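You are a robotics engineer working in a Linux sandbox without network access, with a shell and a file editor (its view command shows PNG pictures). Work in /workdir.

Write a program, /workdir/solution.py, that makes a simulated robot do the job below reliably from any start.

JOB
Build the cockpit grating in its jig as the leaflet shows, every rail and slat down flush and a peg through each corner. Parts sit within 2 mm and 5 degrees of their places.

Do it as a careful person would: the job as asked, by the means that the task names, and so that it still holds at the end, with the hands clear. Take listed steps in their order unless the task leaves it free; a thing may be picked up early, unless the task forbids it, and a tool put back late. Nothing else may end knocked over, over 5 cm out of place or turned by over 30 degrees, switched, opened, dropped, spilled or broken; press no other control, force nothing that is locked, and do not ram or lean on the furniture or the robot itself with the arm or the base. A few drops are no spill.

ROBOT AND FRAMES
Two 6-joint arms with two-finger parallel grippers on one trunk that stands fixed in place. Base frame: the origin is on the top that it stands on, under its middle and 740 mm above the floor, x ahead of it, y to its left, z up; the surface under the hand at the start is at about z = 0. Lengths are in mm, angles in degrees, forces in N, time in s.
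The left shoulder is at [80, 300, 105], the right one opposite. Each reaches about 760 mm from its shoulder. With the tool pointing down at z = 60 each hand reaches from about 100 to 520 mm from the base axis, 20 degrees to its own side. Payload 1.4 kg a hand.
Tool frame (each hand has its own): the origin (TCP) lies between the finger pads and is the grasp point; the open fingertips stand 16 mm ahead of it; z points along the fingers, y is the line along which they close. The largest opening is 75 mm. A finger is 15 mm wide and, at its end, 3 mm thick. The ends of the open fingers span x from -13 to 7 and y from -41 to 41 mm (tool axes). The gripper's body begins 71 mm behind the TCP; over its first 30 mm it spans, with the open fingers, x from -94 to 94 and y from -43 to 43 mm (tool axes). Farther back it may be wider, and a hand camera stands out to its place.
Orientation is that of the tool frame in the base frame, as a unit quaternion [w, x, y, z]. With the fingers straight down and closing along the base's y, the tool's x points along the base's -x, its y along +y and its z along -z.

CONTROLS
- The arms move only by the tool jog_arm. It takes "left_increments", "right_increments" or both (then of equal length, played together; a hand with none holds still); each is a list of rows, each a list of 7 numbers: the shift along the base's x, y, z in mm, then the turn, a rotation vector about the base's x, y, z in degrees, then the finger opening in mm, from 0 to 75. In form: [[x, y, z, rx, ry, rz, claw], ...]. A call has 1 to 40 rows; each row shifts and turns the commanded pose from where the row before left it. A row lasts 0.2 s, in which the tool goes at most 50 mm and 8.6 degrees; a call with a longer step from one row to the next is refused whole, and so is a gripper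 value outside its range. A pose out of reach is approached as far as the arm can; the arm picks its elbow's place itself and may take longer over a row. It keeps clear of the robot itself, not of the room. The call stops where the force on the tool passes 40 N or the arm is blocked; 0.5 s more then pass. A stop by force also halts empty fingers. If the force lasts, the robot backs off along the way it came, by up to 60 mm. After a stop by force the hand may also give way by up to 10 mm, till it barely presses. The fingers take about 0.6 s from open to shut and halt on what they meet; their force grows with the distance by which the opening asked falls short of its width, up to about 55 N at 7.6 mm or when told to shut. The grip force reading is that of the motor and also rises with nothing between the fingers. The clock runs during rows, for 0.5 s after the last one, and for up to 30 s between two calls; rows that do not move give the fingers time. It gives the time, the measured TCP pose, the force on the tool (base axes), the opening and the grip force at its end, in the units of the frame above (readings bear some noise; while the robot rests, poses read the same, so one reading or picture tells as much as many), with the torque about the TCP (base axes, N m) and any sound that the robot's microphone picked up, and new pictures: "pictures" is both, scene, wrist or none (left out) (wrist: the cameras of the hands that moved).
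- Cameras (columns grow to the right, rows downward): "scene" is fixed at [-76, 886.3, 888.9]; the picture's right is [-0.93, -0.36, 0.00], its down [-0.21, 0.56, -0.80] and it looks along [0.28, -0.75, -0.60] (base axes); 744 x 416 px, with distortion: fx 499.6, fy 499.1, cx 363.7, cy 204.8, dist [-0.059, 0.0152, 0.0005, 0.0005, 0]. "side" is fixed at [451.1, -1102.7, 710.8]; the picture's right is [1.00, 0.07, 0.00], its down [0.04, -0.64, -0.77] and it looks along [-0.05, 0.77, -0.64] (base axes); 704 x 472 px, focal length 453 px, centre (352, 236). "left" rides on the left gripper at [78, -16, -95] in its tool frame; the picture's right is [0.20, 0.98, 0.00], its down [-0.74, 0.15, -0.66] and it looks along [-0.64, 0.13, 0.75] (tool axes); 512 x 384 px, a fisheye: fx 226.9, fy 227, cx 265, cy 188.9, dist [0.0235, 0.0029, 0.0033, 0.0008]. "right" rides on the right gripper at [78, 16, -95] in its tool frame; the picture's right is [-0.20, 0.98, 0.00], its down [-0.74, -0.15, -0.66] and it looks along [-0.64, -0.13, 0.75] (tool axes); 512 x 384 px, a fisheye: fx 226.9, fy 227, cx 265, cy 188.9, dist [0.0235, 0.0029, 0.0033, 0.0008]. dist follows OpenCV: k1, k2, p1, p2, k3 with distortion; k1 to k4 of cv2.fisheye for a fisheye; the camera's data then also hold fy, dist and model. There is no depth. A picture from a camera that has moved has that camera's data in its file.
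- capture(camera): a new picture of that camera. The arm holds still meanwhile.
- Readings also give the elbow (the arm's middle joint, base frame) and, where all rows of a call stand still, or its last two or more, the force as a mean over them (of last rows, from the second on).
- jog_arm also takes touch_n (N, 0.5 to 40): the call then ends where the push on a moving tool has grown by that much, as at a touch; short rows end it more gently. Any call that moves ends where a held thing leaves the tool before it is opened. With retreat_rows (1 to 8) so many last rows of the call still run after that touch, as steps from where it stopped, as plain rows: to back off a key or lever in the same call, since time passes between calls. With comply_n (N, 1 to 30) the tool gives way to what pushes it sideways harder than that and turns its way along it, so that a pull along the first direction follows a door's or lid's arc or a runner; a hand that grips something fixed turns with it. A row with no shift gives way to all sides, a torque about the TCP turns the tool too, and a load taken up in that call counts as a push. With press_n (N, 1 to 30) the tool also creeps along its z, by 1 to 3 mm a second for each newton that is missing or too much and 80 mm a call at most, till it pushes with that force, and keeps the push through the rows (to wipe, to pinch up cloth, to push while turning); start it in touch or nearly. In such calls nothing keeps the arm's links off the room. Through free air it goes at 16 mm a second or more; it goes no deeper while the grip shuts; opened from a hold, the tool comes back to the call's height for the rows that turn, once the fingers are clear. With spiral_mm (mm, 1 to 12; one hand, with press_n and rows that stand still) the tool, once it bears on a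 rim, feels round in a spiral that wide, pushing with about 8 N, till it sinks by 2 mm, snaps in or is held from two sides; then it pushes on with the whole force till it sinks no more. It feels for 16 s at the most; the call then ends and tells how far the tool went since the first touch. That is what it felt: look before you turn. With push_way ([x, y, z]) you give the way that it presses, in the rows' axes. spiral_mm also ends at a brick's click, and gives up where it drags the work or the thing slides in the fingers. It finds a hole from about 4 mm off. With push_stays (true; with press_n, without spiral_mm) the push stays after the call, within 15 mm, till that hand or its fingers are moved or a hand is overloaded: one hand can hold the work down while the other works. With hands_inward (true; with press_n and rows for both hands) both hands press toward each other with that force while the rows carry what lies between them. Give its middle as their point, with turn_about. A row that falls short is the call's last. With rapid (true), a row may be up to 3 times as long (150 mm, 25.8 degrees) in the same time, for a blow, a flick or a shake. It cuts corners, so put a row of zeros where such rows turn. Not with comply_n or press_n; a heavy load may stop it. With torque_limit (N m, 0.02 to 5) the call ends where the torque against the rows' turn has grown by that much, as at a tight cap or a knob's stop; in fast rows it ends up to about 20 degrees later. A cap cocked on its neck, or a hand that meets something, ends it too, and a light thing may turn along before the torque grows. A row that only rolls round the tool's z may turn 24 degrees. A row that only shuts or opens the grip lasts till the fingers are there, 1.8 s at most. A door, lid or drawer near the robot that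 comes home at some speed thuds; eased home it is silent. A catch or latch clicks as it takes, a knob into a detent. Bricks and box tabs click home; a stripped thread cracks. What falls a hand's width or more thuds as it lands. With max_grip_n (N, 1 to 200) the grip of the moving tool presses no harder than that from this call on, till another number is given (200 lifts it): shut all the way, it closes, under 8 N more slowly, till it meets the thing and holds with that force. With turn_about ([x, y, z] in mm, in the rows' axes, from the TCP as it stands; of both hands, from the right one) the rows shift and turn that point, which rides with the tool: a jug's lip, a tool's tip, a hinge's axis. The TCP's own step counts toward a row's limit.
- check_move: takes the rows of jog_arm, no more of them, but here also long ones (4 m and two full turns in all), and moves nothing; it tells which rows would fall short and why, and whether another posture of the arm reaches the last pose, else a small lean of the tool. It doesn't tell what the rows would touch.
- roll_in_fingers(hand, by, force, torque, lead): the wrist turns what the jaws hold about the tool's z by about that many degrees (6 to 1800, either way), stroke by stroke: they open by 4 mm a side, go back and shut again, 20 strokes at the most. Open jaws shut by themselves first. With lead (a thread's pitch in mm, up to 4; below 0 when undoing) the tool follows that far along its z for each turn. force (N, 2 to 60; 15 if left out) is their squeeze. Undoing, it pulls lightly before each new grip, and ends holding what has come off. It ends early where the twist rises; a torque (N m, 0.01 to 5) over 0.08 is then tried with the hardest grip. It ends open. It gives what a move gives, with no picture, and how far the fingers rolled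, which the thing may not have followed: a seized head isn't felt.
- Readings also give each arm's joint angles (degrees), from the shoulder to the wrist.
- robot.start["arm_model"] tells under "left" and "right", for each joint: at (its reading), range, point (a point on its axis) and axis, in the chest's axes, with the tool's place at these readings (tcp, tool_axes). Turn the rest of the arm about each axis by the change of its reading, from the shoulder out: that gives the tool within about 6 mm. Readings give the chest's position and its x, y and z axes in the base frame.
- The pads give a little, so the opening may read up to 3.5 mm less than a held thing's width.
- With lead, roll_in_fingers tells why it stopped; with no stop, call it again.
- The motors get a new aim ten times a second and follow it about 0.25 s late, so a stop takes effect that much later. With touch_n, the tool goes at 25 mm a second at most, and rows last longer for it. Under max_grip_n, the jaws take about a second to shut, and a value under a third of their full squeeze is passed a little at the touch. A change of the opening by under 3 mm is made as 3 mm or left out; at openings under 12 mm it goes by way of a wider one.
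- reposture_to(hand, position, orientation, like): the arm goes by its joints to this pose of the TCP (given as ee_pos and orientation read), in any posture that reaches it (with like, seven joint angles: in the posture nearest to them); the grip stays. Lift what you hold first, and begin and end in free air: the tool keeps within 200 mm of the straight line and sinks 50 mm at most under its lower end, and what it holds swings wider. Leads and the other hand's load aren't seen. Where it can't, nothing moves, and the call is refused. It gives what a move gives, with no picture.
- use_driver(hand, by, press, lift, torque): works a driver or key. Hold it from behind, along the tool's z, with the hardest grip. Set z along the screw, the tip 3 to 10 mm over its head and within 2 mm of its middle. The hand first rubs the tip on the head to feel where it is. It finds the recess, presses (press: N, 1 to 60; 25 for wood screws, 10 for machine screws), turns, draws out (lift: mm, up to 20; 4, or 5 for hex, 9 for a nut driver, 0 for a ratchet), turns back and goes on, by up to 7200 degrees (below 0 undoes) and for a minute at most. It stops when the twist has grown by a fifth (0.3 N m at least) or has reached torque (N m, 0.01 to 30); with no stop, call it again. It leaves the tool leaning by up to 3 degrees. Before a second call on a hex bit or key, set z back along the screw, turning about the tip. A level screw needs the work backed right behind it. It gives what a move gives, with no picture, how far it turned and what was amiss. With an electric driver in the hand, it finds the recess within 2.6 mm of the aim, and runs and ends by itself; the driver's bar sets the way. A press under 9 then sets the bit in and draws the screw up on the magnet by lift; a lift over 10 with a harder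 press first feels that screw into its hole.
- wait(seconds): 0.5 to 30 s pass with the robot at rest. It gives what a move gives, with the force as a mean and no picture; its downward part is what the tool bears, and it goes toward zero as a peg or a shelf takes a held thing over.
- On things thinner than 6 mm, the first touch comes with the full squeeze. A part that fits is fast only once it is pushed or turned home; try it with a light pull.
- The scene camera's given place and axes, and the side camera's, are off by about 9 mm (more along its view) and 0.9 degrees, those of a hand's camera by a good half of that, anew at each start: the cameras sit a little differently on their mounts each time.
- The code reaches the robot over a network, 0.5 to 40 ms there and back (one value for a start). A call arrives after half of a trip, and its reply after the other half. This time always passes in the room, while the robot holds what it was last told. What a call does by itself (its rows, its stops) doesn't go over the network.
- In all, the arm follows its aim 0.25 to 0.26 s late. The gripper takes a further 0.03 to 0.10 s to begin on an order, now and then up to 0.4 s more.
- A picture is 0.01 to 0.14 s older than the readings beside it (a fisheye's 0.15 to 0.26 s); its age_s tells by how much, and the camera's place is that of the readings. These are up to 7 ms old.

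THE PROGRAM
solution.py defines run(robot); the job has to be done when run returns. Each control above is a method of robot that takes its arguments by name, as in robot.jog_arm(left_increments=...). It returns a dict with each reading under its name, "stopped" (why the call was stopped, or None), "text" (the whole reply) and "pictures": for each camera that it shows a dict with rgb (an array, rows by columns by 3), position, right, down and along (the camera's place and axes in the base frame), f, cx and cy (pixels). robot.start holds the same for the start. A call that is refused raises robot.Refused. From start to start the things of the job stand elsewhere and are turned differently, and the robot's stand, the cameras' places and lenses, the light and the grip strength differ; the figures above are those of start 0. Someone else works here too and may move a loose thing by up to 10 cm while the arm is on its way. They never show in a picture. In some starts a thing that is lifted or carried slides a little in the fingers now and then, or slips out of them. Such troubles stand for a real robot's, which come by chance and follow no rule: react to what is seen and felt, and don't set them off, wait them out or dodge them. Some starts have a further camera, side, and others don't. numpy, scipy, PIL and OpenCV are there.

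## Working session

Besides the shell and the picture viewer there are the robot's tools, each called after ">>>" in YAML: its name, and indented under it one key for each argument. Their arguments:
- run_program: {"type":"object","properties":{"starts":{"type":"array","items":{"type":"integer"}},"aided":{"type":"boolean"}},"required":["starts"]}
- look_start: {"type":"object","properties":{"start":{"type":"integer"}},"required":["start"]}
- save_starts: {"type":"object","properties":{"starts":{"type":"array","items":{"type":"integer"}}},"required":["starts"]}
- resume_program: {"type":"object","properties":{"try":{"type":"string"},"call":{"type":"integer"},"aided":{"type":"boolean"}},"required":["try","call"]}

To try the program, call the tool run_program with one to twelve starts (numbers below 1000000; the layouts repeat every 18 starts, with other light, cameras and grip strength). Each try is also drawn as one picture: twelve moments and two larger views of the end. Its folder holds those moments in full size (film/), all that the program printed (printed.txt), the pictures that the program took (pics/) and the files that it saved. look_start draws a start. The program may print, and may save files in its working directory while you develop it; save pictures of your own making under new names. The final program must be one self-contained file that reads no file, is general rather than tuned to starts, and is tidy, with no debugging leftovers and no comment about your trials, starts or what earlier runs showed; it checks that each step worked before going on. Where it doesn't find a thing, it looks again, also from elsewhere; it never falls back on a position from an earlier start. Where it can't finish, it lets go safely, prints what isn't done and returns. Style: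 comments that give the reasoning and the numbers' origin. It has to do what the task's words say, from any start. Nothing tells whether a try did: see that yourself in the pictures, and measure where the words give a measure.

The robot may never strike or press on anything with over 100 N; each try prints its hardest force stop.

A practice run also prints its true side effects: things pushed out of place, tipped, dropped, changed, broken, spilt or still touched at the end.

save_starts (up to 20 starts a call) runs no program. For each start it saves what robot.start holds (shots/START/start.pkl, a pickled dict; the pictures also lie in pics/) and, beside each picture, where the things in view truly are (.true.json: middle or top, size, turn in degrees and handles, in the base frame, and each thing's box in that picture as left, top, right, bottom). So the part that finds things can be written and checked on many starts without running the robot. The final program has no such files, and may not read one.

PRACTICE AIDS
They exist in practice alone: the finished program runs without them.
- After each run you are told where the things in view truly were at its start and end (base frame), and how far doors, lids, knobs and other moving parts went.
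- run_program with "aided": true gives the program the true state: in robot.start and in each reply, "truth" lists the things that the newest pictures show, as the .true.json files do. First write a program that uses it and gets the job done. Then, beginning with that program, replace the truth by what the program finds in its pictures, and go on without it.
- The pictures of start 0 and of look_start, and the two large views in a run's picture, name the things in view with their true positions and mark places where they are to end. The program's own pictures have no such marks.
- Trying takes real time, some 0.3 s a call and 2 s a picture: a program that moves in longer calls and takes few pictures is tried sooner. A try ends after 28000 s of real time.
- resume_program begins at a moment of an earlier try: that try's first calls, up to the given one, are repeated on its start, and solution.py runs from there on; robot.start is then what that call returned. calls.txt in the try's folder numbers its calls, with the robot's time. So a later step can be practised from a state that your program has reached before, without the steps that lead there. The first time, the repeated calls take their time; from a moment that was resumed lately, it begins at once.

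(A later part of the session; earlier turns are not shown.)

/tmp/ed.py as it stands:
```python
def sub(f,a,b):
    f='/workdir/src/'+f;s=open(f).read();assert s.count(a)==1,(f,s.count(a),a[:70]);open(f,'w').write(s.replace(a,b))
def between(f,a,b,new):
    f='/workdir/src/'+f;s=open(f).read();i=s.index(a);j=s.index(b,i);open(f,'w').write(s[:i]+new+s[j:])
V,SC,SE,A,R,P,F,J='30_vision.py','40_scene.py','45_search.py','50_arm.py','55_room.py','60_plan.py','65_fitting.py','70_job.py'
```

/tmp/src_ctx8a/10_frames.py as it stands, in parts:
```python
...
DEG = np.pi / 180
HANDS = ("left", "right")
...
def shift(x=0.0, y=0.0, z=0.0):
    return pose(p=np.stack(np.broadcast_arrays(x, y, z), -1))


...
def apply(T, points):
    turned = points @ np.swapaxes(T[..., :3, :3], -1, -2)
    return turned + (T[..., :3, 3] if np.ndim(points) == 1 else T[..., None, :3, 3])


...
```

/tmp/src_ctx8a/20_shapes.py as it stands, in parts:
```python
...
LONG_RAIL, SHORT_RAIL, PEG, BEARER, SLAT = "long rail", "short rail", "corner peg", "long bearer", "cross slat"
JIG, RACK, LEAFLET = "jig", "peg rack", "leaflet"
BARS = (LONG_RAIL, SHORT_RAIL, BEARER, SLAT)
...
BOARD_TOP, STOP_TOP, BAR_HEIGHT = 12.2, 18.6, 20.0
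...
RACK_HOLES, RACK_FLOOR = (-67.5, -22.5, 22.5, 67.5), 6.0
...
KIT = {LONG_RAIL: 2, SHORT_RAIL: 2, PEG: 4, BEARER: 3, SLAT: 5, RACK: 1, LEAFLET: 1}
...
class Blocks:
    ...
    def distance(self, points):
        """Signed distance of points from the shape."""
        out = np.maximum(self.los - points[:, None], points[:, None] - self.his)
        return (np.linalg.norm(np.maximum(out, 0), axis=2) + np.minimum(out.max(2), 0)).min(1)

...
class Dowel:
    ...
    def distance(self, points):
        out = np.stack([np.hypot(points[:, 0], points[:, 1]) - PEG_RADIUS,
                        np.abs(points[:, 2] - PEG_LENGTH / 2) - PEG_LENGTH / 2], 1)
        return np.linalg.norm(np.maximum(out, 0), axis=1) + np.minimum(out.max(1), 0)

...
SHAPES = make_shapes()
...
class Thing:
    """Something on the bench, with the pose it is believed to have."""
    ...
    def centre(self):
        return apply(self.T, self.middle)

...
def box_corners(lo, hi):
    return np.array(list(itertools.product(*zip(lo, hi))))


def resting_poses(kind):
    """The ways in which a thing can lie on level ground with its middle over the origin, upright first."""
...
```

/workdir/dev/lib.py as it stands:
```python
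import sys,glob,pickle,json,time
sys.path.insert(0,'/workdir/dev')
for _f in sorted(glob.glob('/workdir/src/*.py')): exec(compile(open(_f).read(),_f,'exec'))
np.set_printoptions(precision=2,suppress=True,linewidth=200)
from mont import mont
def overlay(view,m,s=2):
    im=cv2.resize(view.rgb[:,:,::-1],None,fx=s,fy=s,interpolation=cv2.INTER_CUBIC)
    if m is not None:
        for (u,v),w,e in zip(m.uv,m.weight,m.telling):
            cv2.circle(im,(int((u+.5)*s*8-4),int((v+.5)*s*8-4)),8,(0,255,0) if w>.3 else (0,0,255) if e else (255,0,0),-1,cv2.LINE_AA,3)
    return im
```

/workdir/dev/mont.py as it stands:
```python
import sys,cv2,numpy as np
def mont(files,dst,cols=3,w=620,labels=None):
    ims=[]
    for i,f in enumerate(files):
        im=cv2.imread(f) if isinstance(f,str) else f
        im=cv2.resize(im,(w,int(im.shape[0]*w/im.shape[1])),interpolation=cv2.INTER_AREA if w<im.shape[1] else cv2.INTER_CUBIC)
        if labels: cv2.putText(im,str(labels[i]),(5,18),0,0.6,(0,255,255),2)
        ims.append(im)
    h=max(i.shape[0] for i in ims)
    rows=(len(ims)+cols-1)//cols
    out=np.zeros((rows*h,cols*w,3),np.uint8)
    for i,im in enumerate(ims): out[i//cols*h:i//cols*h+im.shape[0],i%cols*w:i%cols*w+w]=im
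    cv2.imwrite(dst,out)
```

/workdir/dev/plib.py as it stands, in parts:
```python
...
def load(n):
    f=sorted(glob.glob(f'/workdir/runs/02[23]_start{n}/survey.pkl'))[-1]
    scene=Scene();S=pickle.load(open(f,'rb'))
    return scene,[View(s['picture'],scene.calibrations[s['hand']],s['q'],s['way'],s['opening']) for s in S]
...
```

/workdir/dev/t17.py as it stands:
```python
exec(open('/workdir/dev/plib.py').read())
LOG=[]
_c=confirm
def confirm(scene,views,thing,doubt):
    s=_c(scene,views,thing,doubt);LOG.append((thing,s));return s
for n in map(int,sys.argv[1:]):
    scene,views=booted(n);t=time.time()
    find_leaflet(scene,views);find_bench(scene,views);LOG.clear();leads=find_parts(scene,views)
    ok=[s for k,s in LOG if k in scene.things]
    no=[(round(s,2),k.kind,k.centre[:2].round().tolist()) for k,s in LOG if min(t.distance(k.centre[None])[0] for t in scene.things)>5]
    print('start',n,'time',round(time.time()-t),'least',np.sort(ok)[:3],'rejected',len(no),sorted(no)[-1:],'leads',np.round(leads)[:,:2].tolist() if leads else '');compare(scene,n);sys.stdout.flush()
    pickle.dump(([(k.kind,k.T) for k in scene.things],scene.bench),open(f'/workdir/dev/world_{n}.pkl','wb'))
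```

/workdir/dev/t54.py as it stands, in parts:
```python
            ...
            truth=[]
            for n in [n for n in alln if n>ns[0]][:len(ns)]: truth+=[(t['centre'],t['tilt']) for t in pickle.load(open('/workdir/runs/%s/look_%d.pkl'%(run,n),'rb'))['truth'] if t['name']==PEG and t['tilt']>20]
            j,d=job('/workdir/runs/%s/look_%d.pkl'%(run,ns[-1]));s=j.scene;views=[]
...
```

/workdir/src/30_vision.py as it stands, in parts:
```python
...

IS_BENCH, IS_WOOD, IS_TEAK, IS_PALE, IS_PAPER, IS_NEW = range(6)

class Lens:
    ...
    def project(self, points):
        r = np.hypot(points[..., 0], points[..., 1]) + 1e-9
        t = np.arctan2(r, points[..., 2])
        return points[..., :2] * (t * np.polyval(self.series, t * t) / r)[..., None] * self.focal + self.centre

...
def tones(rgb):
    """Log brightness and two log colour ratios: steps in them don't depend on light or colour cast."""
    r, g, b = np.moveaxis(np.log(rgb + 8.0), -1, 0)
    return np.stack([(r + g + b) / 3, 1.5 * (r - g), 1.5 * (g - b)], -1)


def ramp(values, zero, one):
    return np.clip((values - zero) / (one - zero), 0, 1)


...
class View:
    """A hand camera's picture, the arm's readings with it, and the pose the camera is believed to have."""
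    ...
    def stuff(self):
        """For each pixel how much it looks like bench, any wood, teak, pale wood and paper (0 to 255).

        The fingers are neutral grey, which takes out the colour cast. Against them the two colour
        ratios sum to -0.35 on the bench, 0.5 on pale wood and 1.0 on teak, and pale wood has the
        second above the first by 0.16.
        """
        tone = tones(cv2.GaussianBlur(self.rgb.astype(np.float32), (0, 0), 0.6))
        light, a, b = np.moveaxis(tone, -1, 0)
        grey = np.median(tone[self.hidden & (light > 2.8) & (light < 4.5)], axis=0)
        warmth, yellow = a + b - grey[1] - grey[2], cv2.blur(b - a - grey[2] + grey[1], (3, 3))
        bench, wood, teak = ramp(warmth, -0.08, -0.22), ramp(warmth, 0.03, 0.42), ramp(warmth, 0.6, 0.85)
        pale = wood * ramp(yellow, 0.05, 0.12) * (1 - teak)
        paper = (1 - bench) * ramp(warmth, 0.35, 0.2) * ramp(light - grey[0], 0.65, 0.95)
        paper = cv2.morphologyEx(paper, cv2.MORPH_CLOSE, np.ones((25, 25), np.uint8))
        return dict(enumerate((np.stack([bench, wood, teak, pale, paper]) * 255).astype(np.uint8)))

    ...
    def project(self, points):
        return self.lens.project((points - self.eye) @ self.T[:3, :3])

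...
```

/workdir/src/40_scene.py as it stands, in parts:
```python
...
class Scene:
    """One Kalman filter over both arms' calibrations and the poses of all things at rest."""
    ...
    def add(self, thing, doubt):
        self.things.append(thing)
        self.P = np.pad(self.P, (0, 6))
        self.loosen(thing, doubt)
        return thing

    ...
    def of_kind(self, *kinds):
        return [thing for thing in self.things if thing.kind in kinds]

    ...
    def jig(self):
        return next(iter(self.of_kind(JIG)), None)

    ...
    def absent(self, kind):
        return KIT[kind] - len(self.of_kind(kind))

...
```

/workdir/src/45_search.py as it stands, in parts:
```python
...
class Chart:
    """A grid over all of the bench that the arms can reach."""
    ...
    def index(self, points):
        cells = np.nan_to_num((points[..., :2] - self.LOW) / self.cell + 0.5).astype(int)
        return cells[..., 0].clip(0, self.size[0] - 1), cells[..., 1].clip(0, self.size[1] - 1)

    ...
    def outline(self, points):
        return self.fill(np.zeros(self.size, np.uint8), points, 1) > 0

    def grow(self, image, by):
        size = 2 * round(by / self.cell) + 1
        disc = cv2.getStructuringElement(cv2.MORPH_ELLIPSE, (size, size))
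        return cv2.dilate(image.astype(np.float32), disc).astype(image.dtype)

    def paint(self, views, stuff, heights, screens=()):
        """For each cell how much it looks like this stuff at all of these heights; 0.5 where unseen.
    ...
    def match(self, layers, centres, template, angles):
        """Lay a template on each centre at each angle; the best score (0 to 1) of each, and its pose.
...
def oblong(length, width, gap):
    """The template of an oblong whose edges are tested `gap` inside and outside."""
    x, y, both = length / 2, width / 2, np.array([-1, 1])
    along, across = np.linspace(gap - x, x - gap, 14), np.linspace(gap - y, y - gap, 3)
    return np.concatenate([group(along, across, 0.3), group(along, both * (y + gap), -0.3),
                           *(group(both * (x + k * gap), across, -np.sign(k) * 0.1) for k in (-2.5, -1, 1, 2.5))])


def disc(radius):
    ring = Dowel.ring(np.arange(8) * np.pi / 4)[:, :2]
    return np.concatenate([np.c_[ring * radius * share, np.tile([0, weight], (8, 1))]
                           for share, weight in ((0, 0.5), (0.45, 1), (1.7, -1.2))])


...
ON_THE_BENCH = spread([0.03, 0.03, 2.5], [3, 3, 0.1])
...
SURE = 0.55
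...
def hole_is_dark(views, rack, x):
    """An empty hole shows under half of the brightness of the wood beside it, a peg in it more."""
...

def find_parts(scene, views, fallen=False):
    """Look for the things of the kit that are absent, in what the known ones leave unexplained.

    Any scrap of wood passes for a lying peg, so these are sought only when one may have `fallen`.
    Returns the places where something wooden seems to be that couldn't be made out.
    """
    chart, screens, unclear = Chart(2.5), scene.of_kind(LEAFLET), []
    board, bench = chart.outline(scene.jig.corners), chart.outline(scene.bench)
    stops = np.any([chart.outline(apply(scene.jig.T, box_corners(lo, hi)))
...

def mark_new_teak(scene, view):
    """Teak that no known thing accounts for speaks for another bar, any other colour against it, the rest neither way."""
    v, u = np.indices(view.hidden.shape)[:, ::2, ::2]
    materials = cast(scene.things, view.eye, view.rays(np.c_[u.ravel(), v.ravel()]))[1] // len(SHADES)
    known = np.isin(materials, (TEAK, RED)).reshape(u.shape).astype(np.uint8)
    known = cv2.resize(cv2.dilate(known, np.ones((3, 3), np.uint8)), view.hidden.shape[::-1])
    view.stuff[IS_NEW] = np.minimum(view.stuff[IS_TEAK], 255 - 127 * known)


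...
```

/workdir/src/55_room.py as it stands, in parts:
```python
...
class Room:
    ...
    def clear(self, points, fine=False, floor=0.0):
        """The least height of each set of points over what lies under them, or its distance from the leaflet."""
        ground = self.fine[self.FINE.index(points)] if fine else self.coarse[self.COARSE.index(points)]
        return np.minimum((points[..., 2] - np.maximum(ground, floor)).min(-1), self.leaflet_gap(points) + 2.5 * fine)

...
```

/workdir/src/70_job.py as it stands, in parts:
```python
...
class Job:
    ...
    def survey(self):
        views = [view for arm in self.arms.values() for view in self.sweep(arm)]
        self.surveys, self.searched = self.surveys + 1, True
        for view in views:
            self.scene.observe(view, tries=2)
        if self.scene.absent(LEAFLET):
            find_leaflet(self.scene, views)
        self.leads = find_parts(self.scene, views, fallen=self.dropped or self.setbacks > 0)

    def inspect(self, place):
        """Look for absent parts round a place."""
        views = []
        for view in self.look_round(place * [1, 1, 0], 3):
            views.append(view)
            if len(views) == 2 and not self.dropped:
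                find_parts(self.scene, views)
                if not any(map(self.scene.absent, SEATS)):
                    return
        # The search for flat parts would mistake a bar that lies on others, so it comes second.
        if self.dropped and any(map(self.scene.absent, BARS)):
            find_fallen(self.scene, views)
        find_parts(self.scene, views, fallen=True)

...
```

```bash
cd /workdir && head -50 runs/030_start1/out.txt | cut -c1-190; sed -i "s/t\['tilt'\]>20\]/20<t['tilt']<160]/" dev/t54.py; python dev/t54.py > /dev/null
cat > dev/t55.py <<'E'
exec(open('/workdir/dev/lib.py').read())
def case(c):
    s=Scene();s.P=c['P'];s.bench=c['bench']
    for k,T,seat in c['things']: t=Thing(k,T.copy());t.seat=seat;s.things.append(t)
    for h in HANDS: s.calibrations[h].values=c['cal'][h]
    vs=[]
    for p,h,q,w,o,T,pal in c['views']: v=View(p,s.calibrations[h],q,w,o);v.T=T.copy();v.palette=pal;vs.append(v)
    return s,vs
CASES=pickle.load(open('/workdir/dev/lying.pkl','rb'))[1:]
if sys.argv[0].endswith('t55.py'):
  rows=[]
  for c in CASES:
    s,vs=case(c);row=[]
    for v in vs:
        u=v.project(np.array(c['truth'][0][0],float));x,y=np.clip(u,[30,22],[481,361]).astype(int)
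        for im in (v.rgb,np.stack([v.stuff[IS_PALE],v.stuff[IS_WOOD],v.stuff[IS_TEAK]],-1)): row.append(cv2.resize(im[y-22:y+22,x-30:x+30,::-1],None,fx=3,fy=3,interpolation=cv2.INTER_CUBIC))
    rows.append(np.hstack(row))
  cv2.imwrite('/tmp/a.png',np.vstack(rows))
E
python dev/t55.py
```

```text
TEST 1 True
#50 t86 SURVEYED absent {} leads [] fingers []
TRIAL 0
#50 t86 FETCH cp(511,-339) right tip [-2.3  0.  18.6] tilt 10 askew -0 spots 250 q [ -4.  42. -24. -29.   4.  26.]
    look 52 drift 0.10 0.4  
    look 54 drift 0.05 0.5  
    glide miss 1.8 
    gripped 10.4
    look 59 drift 0.07 0.2 hold [1.0 -0.1 -0.7|-0.1 0.5 0.0] 0.84/16 
   DROPPED at [ 463. -320.   68.]
   #62 t126 MISHAP <run_path>.Mishap: slipped out (test)
   #62 t126 LOST cp(464,-320)
#62 t126 INSPECT [ 464.  -320.5   85.2]
   #64 t131 LOST cp(437,-318)
    look 64 drift 0.10 0.4  ['cp(437,-318)0.00/22']
    look 66 drift 0.12 0.2  
    look 68 drift 0.14 0.3  
    absent {} last ['cp(409,-439)[392.2 -439.9 5.9|-0.8 90.0 0.8]']
    truth [([414.0, -438.0, 6.0], 90, [-2.0, 14.0])]
  BAD cp(443,-349) [430.1 -359.3 5.9|-28.5 86.7 28.5] ([447.0, -347.0, 6.0], 90, [-2.0, 15.0])
#68 t138 FETCH cp(409,-439) right tip [-2.  0. 21.] tilt 46 askew -0 spots 250 q [-30.   1.  48. -92.  21.  25.]
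    look 70 drift 0.14 0.5  ['l(653,-164)0.10/97', 'cp(562,-695)0.54/27']
    look 72 drift 0.14 0.2  ['l(653,-164)0.09/77', 'cs(360,-397)0.51/167', 'cp(546,-460)0.28/18', 'cp(411,-439)0.42/23']
    glide miss 0.8 
    glide miss 1.6 
    gripped 10.4
    look 79 drift 0.08 0.3 hold [-1.7 -0.2 -0.2|-0.0 -0.3 -0.0] 0.57/3 ['l(653,-164)0.14/98']
#79 t157 SETDOWN [291.7 -368.6 0.0|0.0 0.0 -103.2] 9.0
    look 81 drift 0.27 0.3 hold [-2.0 -0.1 -0.2|-0.0 -0.1 -0.1] 0.92/5 
    look 87 drift 0.21 0.1  
  BAD cp(444,-349) [430.9 -359.7 5.9|-28.7 86.6 28.7] ([447.0, -347.0, 6.0], 90, [-2.0, 15.0])
   #87 t170 LOST cp(444,-349)
#87 t170 INSPECT [ 444.6 -349.5    5.9]
    look 89 drift 0.07 0.1  
    look 91 drift 0.14 0.3  
    absent {} last ['cp(435,-355)[435.3 -355.7 -0.0|0.0 0.0 25.0]']
    truth [([447.0, -347.0, 6.0], 90, [-2.0, 15.0])]
RESULT 0 bad [] absent []
TRIAL 1
#91 t177 FETCH cp(562,-695) right tip [ 3.9  0.  19.2] tilt 46 askew -0 spots 250 q [-40.  56. -38. -65.  10.  13.]
    look 93 drift 0.06 0.3  
    look 96 drift 0.23 0.4  
    glide miss 4.4 [-3.7 -1.4 -1.5|0.1 -0.5 -0.1]
    gripped 10.4
    look 103 drift 0.03 0.1 hold [3.6 0.3 1.4|-0.1 0.5 0.1] 0.67/27 
   DROPPED at [ 591. -574.   65.]
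   #106 t201 MISHAP <run_path>.Mishap: slipped out (test)
   #106 t201 LOST cp(592,-574)
#106 t201 INSPECT [ 592.7 -575.    82.4]
   #108 t207 LOST cp(434,-355)
```

View /tmp/a.png

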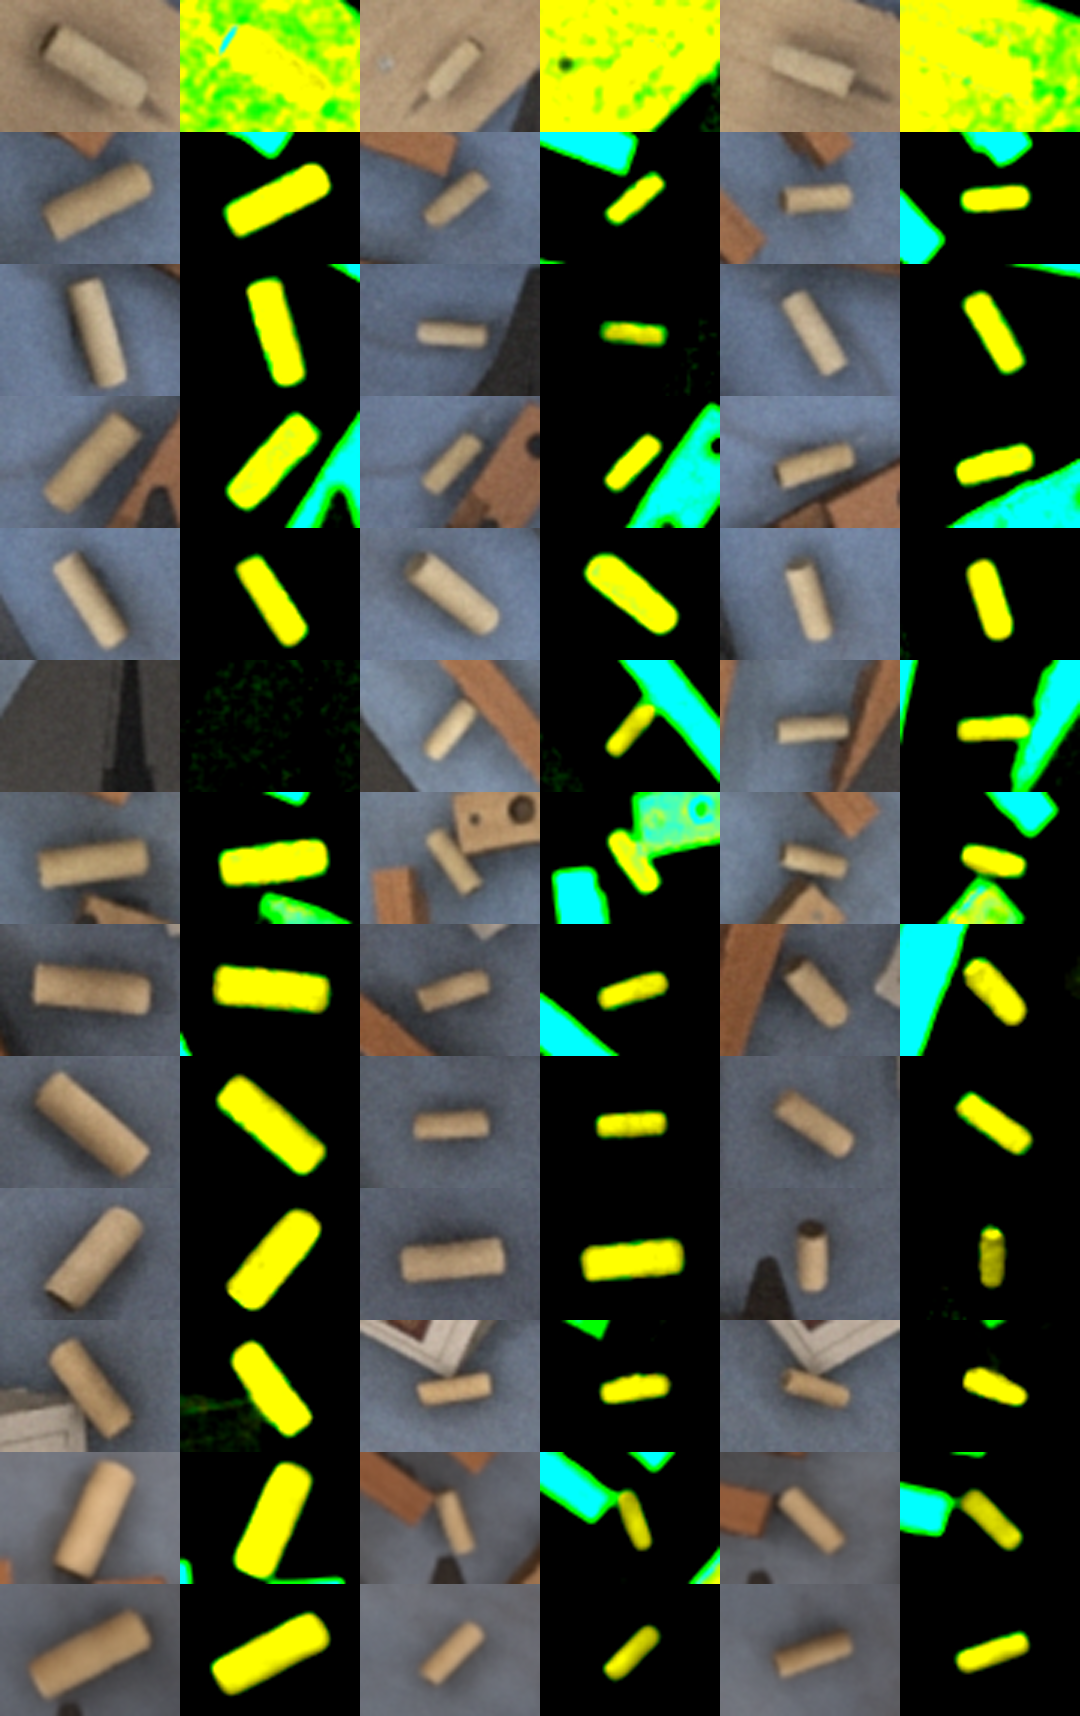

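```bash
cd /workdir && cat > /tmp/e.py <<'E'
exec(open('/tmp/ed.py').read())
sub(V,'IS_BENCH, IS_WOOD, IS_TEAK, IS_PALE, IS_PAPER, IS_NEW = range(6)','IS_BENCH, IS_WOOD, IS_TEAK, IS_PALE, IS_STREAK, IS_PAPER, IS_NEW = range(7)')
sub(V,'''looks like bench, any wood, teak, pale wood and paper (0 to 255).''','''looks like bench, any wood, teak, pale wood, a pale streak and paper (0 to 255).''')
sub(V,'''        paper = (1 - bench)''','''        # On the jig's board, a lying peg is only a fifth brighter than what is beside it, and up to 14 pixels wide.
        streak = pale * ramp(cv2.morphologyEx(np.float32(light), cv2.MORPH_TOPHAT, np.ones((15, 15), np.uint8)), 0.05, 0.17)
        paper = (1 - bench)''')
sub(V,'np.stack([bench, wood, teak, pale, paper])','np.stack([bench, wood, teak, pale, streak, paper])')
between(SE,'def find_parts(','def mark_new_teak','''def find_parts(scene, views):
    """Look for the things of the kit that are absent, in what the known ones leave unexplained.

    Returns the places where something wooden seems to be that couldn't be made out.
    """
    chart, screens, unclear = Chart(2.5), scene.of_kind(LEAFLET), []
    board, bench = chart.outline(scene.jig.corners), chart.outline(scene.bench)
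    stops = np.any([chart.outline(apply(scene.jig.T, box_corners(lo, hi)))
                    for lo, hi in zip(SHAPES[JIG].los[1:], SHAPES[JIG].his[1:])], axis=0)

    def candidates(postures, heights, on_bench, on_board, least):
        """Score, kind, size, place and the resting poses of that size, for all that matches a template."""
        layer = np.where(board, chart.paint(views, on_board, np.add(heights, BOARD_TOP)),
                         chart.paint(views, on_bench, heights, screens))
        known = chart.grow(np.any([stops, ~bench] + [chart.outline(thing.corners) for thing in scene.things
                                                     if thing.kind != JIG], axis=0), 3)
        layer[known] = np.minimum(layer[known], 0.4)
        centres = (layer > 0.55) & ~known
        for kind, rests in postures.items() if centres.any() else ():
            sizes = [tuple(np.ptp(Thing(kind, T).corners, axis=0)[:2].round()) for T in rests]
            for size in set(sizes):
                template = oblong(*size, 4.0 if size[1] > 15 else 3.0) if size[0] > size[1] else disc(size[0] / 2)
                scores, poses = chart.match([layer], centres, template, np.arange(0, 180, 2.5) * DEG)
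                poses[:, 2, 3] = BOARD_TOP * board[centres]
                options = [T for T, own in zip(rests, sizes) if own == size]
                yield from ((score, kind, size, T, options) for score, T in zip(scores, poses) if score > least)

    def search(found, near, lead, doubt):
        found = sorted(found, key=lambda entry: -entry[0])
        while found:
            # All kinds and postures near the best match that it doesn't lead by much are its rivals.
            best, kind, _, T, options = found[0]
            patch, rivals = chart.grow(chart.outline(Thing(kind, T @ options[0]).corners), near), {}
            here = [patch[chart.index(entry[3][:3, 3])] for entry in found]
            for score, kind, size, T, options in itertools.compress(found, here):
                if score > best - lead:
                    rivals.setdefault((kind, size), [Thing(kind, T @ rest) for rest in options])
            trials = sum(rivals.values(), [])
            shares = [confirm(scene, views, trial, doubt) + 0.04 * (trial.T[2, 2] > 0.9) for trial in trials]
            winner, sure = trials[np.argmax(shares)], max(shares) > SURE
            if sure:
                scene.add(winner, ON_THE_BENCH)
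            else:
                unclear.append(winner.centre)
            found = [entry for entry, inside in zip(found, here)
                     if scene.absent(entry[1]) and not (inside and (sure or entry[1:3] in rivals))]

    flat = {kind: resting_poses(kind) for kind in (*BARS, RACK) if scene.absent(kind)}
    if flat:
        search(candidates(flat, (5, 15), IS_WOOD, IS_TEAK, 0.75), 5, 0.05, ON_THE_BENCH)
    for rack, x in itertools.product(scene.of_kind(RACK), RACK_HOLES):
        peg = Thing(PEG, rack.T @ shift(x, 0, RACK_FLOOR))
        if scene.absent(PEG) and all(other.distance(peg.centre[None]) > 3 for other in scene.of_kind(PEG)):
            if not hole_is_dark(views, rack, x):
                scene.add(peg, ON_THE_BENCH)
    if scene.absent(PEG):
        standing, lying = resting_poses(PEG)
        search([*candidates({PEG: [standing]}, (7, 17, 27), IS_WOOD, IS_STREAK, 0.68),
                *candidates({PEG: [lying]}, (6,), IS_PALE, IS_STREAK, 0.75)], 12, 1, ON_THE_BENCH * [1, 1, 4, 2, 2, 1])
    return [place for place in unclear if min(thing.distance(place[None]) for thing in scene.things) > 5]


''')
sub(J,'find_parts(self.scene, views, fallen=self.dropped or self.setbacks > 0)','find_parts(self.scene, views)')
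sub(J,'find_parts(self.scene, views, fallen=True)','find_parts(self.scene, views)')
E
cp -r src /tmp/src_ctx10; python /tmp/e.py
cat > dev/t56.py <<'E'
exec(open('/workdir/dev/t55.py').read())
LOG=[];_c=confirm
def confirm(scene,views,thing,doubt):
    s=_c(scene,views,thing,doubt);LOG.append('%s(%d,%d)%.2f'%('S' if thing.T[2,2]>.7 else 'L',*thing.centre[:2],s));return s
KIT[PEG]=9
for c in CASES:
    s,vs=case(c);LOG.clear();t=time.time();n=len(s.things);find_parts(s,vs)
    print(c['run'][-1],c['ns'][0],c['truth'][0][0][:2],'%ds'%(time.time()-t),' '.join(LOG[:9]),len(LOG),'added',len(s.things)-n,flush=True)
E
python dev/t56.py
```

```text
0 86 [ 370. -280.] 0s L(369,-280)0.63 S(369,-280)0.22 S(264,-115)0.26 L(250,-112)0.33 S(524,14)0.06 S(432,111)0.11 S(391,107)0.14 S(470,125)0.15 S(491,12)0.05 11 added 1
0 168 [ 503. -504.] 1s L(503,-504)0.83 S(494,-497)0.44 L(370,-282)0.50 S(525,-323)0.29 S(282,-72)0.20 S(236,-61)0.24 S(373,-305)0.16 L(364,-301)0.14 S(270,-134)0.20 22 added 1
0 220 [ 234. -497.] 1s L(233,-496)0.81 S(341,-307)0.12 L(351,-302)0.26 L(369,-282)0.45 S(375,-310)0.17 L(367,-306)0.16 S(231,-65)0.12 S(270,36)0.26 S(716,-513)0.19 29 added 1
0 258 [ 220. -505.] 1s L(220,-504)0.80 S(216,-499)0.36 L(432,-117)0.19 S(430,-126)0.17 S(332,-311)0.16 L(347,-301)0.17 L(369,-281)0.57 S(365,-302)0.14 L(366,-311)0.33 23 added 2
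0 312 [ 127. -264.] 0s L(126,-264)0.82 S(139,-253)0.08 L(369,-279)0.62 S(363,-280)0.14 L(551,-155)0.31 S(330,-63)0.11 S(231,-70)0.26 S(265,-10)0.10 S(305,-77)0.21 27 added 2
1 64 [ 411. -440.] 0s L(443,-349)0.81 S(438,-352)0.33 S(273,-116)0.21 L(259,-113)0.30 L(409,-439)0.71 S(418,-430)0.16 L(428,-96)0.22 S(430,-107)0.12 S(592,-850)0.13 14 added 2
1 108 [ 571. -582.] 0s L(569,-581)0.76 S(566,-570)0.40 L(443,-348)0.78 S(443,-361)0.23 S(354,-307)0.11 L(354,-302)0.26 S(275,-142)0.27 L(259,-122)0.29 L(274,-108)0.34 22 added 2
2 64 [ 508. -335.] 0s S(380,-57)0.18 L(377,-39)0.32 L(507,-334)0.72 S(498,-329)0.55 S(460,-517)0.21 S(228,-71)0.21 L(223,-58)0.23 S(187,-17)0.14 S(472,-76)0.13 23 added 1
2 134 [ 491. -338.] 0s L(491,-337)0.78 S(500,-340)0.28 S(383,-57)0.21 L(376,-48)0.22 S(189,-17)0.10 S(245,-13)0.20 S(202,-12)0.07 L(377,-38)0.20 L(226,-57)0.32 15 added 1
2 171 [  54. -101.] 1s L(54,-100)0.71 S(63,-106)0.41 S(192,-20)0.10 S(249,-19)0.09 S(242,214)0.23 S(379,-282)0.08 S(392,-377)0.20 S(274,207)0.13 S(219,-16)0.08 26 added 1
2 208 [ 532. -330.] 0s L(532,-330)0.75 S(525,-321)0.27 S(376,-56)0.05 L(378,-49)0.19 S(187,-19)0.18 S(248,-13)0.14 S(203,-12)0.09 L(380,-40)0.27 S(225,-76)0.23 15 added 1
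3 64 [ 428. -533.] 1s S(520,-292)0.13 L(528,-283)0.28 L(427,-532)0.74 S(425,-536)0.36 S(461,-64)0.14 L(452,-72)0.53 S(512,-144)0.24 L(522,-128)0.22 L(278,-110)0.26 45 added 1
3 104 [ 571. -512.] 0s L(569,-511)0.78 S(580,-511)0.20 S(280,-138)0.23 L(262,-125)0.27 S(470,-61)0.22 S(290,-291)0.09 L(273,-287)0.29 L(273,-111)0.28 L(510,-111)0.28 16 added 1
```

```bash
cd /workdir && cat > dev/t57.py <<'E'
exec(open('/workdir/dev/t55.py').read())
def streak(v,mode):
    light=tones(cv2.GaussianBlur(v.rgb.astype(np.float32),(0,0),0.6))[...,0].astype(np.float32);pale=v.stuff[IS_WOOD]/255*(1-v.stuff[IS_TEAK]/255)
    if mode==0: return v.stuff[IS_STREAK]
    w=cv2.erode(np.float32(pale>.8),np.ones((3,3)))+1e-4
    if mode==1: m=cv2.GaussianBlur(w*light,(0,0),10)/cv2.GaussianBlur(w,(0,0),10)
    return (v.stuff[IS_PALE]*ramp(light-m,0.01,0.09)).astype(np.uint8)
rows=[]
for ci in (0,1,4,11):
    s,vs=case(CASES[ci]);ch=Chart(2.5);row=[];i,k=np.nonzero(ch.outline(s.jig.corners));box=slice(i.min(),i.min()+150),slice(k.min(),k.min()+130)
    lay=[]
    for mode in (0,1):
        for v in vs: v.stuff[9]=streak(v,mode)
        lay.append(ch.paint(vs,9,[18.])[box])
    for c in range(3):
        for v in vs: v.stuff[10+c]=v.rgb[...,2-c].copy()
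    rgb=np.stack([ch.paint(vs,10+c,[14.])[box] for c in range(3)],-1)
    rows.append(np.vstack([cv2.resize((np.broadcast_to(x.reshape(150,130,-1),(150,130,3))*255).astype(np.uint8),None,fx=2,fy=2) for x in (rgb,*lay)]))
cv2.imwrite('/tmp/a.png',np.hstack(rows))
E
python dev/t57.py
```

```text
(no output)
```

View /tmp/a.png

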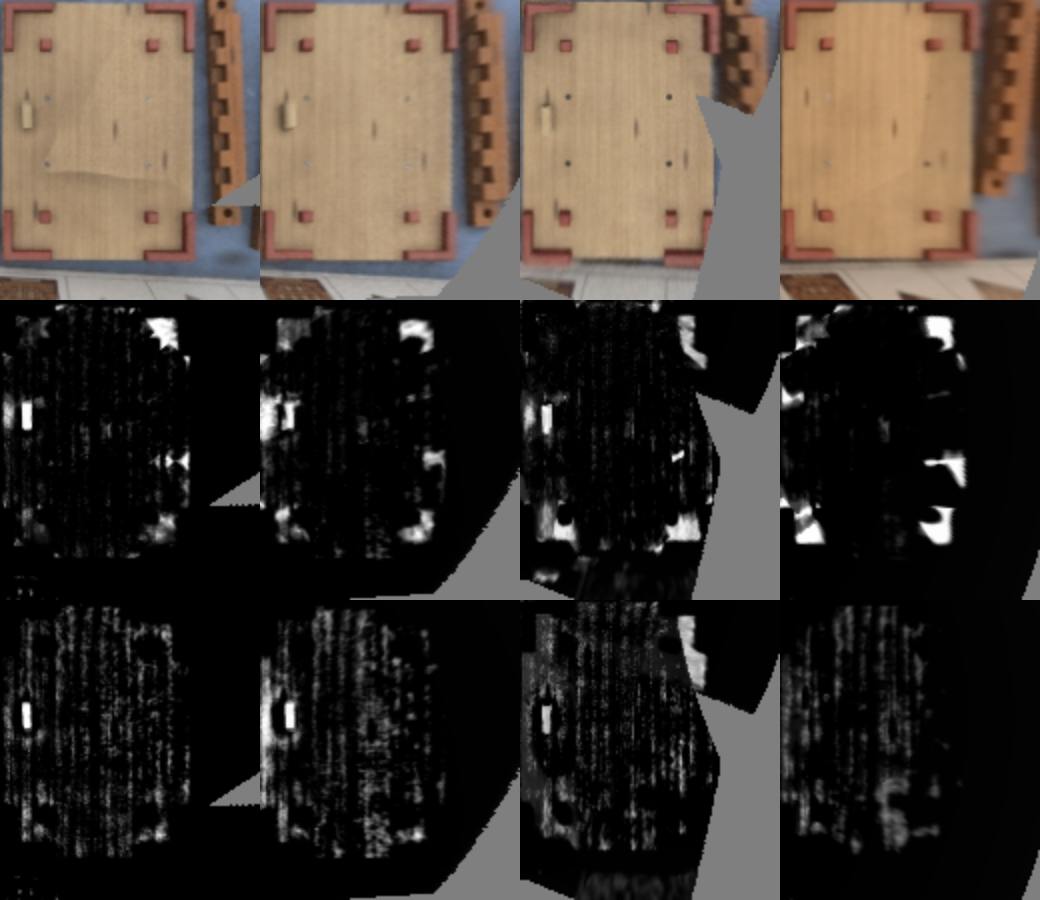

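```bash
cd /workdir && cat > /tmp/e.py <<'E'
exec(open('/tmp/ed.py').read())
between(V,"        # On the jig's board, a lying peg","        paper = (1 - bench)",'''        # On the jig's board, a lying peg shows only by being a tenth brighter than the pale wood round it.
        plain = cv2.erode(np.float64(wood - teak > 0.8), np.ones((3, 3))) + 1e-4
        streak = pale * ramp(light - cv2.GaussianBlur(plain * light, (0, 0), 10) / cv2.GaussianBlur(plain, (0, 0), 10), 0.02, 0.1)
''')
sub(SE,'(7, 17, 27), IS_WOOD, IS_STREAK, 0.68)','(7, 17, 27), IS_WOOD, IS_TEAK, 0.68)')
sub(SE,'(6,), IS_PALE, IS_STREAK, 0.75)','(6,), IS_PALE, IS_STREAK, 0.78)')
E
python /tmp/e.py; python dev/t56.py; cp -r dev/world_*.pkl /tmp/; sed -i 's/^    pickle.dump((\[(k.kind,k.T)/    if 0: pickle.dump(([(k.kind,k.T)/' dev/t17.py; (python dev/t17.py 0 1 2 3 4 5 6 7 8 > /tmp/a1.txt 2>&1 &); python dev/t17.py 9 10 12 13 14 15 16 17; sleep 20; cat /tmp/a1.txt
```

```text
0 86 [ 370. -280.] 0s L(369,-280)0.67 S(524,14)0.06 S(431,111)0.14 S(391,107)0.14 S(470,125)0.17 S(491,12)0.05 S(490,113)0.22 7 added 1
0 168 [ 503. -504.] 1s L(503,-504)0.83 S(494,-497)0.44 L(370,-282)0.50 S(282,-72)0.20 S(525,-323)0.32 S(236,-59)0.13 L(384,-299)0.14 S(257,-63)0.11 S(405,7)0.03 17 added 1
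0 220 [ 234. -497.] 1s L(233,-496)0.81 L(369,-282)0.45 S(270,36)0.26 L(378,-310)0.43 S(393,-305)0.17 S(716,-513)0.19 S(254,23)0.30 S(705,-554)0.21 S(231,-61)0.15 25 added 1
0 258 [ 220. -505.] 1s L(220,-504)0.80 S(216,-499)0.36 L(369,-282)0.60 L(361,-312)0.29 S(367,-305)0.20 S(289,-62)0.10 S(236,-63)0.16 S(288,32)0.17 S(255,24)0.36 17 added 2
0 312 [ 127. -264.] 1s L(126,-264)0.82 S(139,-253)0.08 L(551,-155)0.35 L(369,-279)0.62 S(329,-63)0.11 S(265,-10)0.10 S(220,-61)0.14 L(557,-188)0.03 L(557,-223)0.09 27 added 2
1 64 [ 411. -440.] 0s L(443,-349)0.81 S(438,-352)0.33 L(409,-439)0.71 S(418,-430)0.16 S(592,-850)0.13 S(550,-851)0.14 S(509,-864)0.07 7 added 2
1 108 [ 571. -582.] 1s L(569,-581)0.76 S(566,-570)0.40 L(443,-348)0.78 S(443,-361)0.23 S(353,-76)0.09 S(408,-65)0.06 S(321,-63)0.06 S(386,-76)0.16 S(430,-77)0.16 16 added 2
2 64 [ 508. -335.] 1s L(507,-334)0.72 S(498,-329)0.55 S(460,-517)0.21 S(184,-21)0.17 S(182,-436)0.14 S(194,-401)0.22 S(273,-19)0.15 S(312,-19)0.14 S(347,-20)0.15 17 added 1
2 134 [ 491. -338.] 1s L(491,-337)0.78 S(500,-340)0.28 S(189,-17)0.10 S(314,-19)0.15 S(273,-19)0.12 S(245,-14)0.17 S(392,-26)0.19 S(352,-19)0.17 S(199,-18)0.15 10 added 1
2 171 [  54. -101.] 1s L(54,-100)0.71 S(63,-106)0.41 S(192,-20)0.12 S(242,214)0.23 S(379,-282)0.08 S(249,-19)0.09 S(392,-377)0.20 S(274,207)0.13 S(337,-294)0.13 25 added 1
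2 208 [ 532. -330.] 0s L(532,-330)0.75 S(525,-321)0.27 S(187,-19)0.18 S(265,-26)0.10 S(310,-32)0.09 S(203,-12)0.09 S(346,-23)0.14 S(242,-14)0.14 S(653,-385)0.07 10 added 1
3 64 [ 428. -533.] 1s L(427,-532)0.74 S(425,-536)0.36 S(461,-64)0.14 L(452,-72)0.53 S(290,-63)0.11 S(261,6)0.08 S(205,-30)0.12 S(797,-444)0.04 S(448,-66)0.16 31 added 1
3 104 [ 571. -512.] 0s L(569,-511)0.78 S(580,-511)0.20 S(474,-66)0.28 S(417,-54)0.11 S(455,-61)0.09 S(393,-52)0.10 6 added 1
start 9 time 30 least [0.79 0.83 0.83] rejected 0 [] leads 
start 10 time 40 least [0.78 0.79 0.79] rejected 0 [] leads 
start 12 time 31 least [0.79 0.81 0.82] rejected 1 [(0.56, 'corner peg', [673.0, -537.0])] leads 
start 13 time 28 least [0.77 0.8  0.8 ] rejected 0 [] leads 
start 14 time 29 least [0.75 0.78 0.8 ] rejected 0 [] leads 
start 15 time 29 least [0.73 0.77 0.78] rejected 0 [] leads 
start 16 time 33 least [0.76 0.76 0.76] rejected 0 [] leads 
start 17 time 35 least [0.82 0.82 0.84] rejected 1 [(0.58, 'corner peg', [669.0, -517.0])] leads 
start 0 time 32 least [0.73 0.78 0.82] rejected 0 [] leads 
start 1 time 39 least [0.78 0.8  0.81] rejected 0 [] leads 
start 2 time 29 least [0.74 0.75 0.79] rejected 0 [] leads 
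  EXTRA corner peg [ 451.65 -497.48   17.  ]
start 3 time 27 least [0.78 0.8  0.82] rejected 0 [] leads 
start 4 time 27 least [0.8 0.8 0.8] rejected 2 [(0.68, 'corner peg', [681.0, -438.0])] leads 
start 5 time 31 least [0.76 0.82 0.82] rejected 1 [(0.56, 'corner peg', [600.0, -525.0])] leads 
start 6 time 35 least [0.72 0.74 0.79] rejected 2 [(0.64, 'corner peg', [385.0, -782.0])] leads 
start 7 time 37 least [0.74 0.76 0.8 ] rejected 2 [(0.69, 'corner peg', [756.0, -407.0])] leads 
start 8 time 11 least [0.77 0.79 0.8 ] rejected 1 [(0.61, 'corner peg', [582.0, -611.0])] leads 
```

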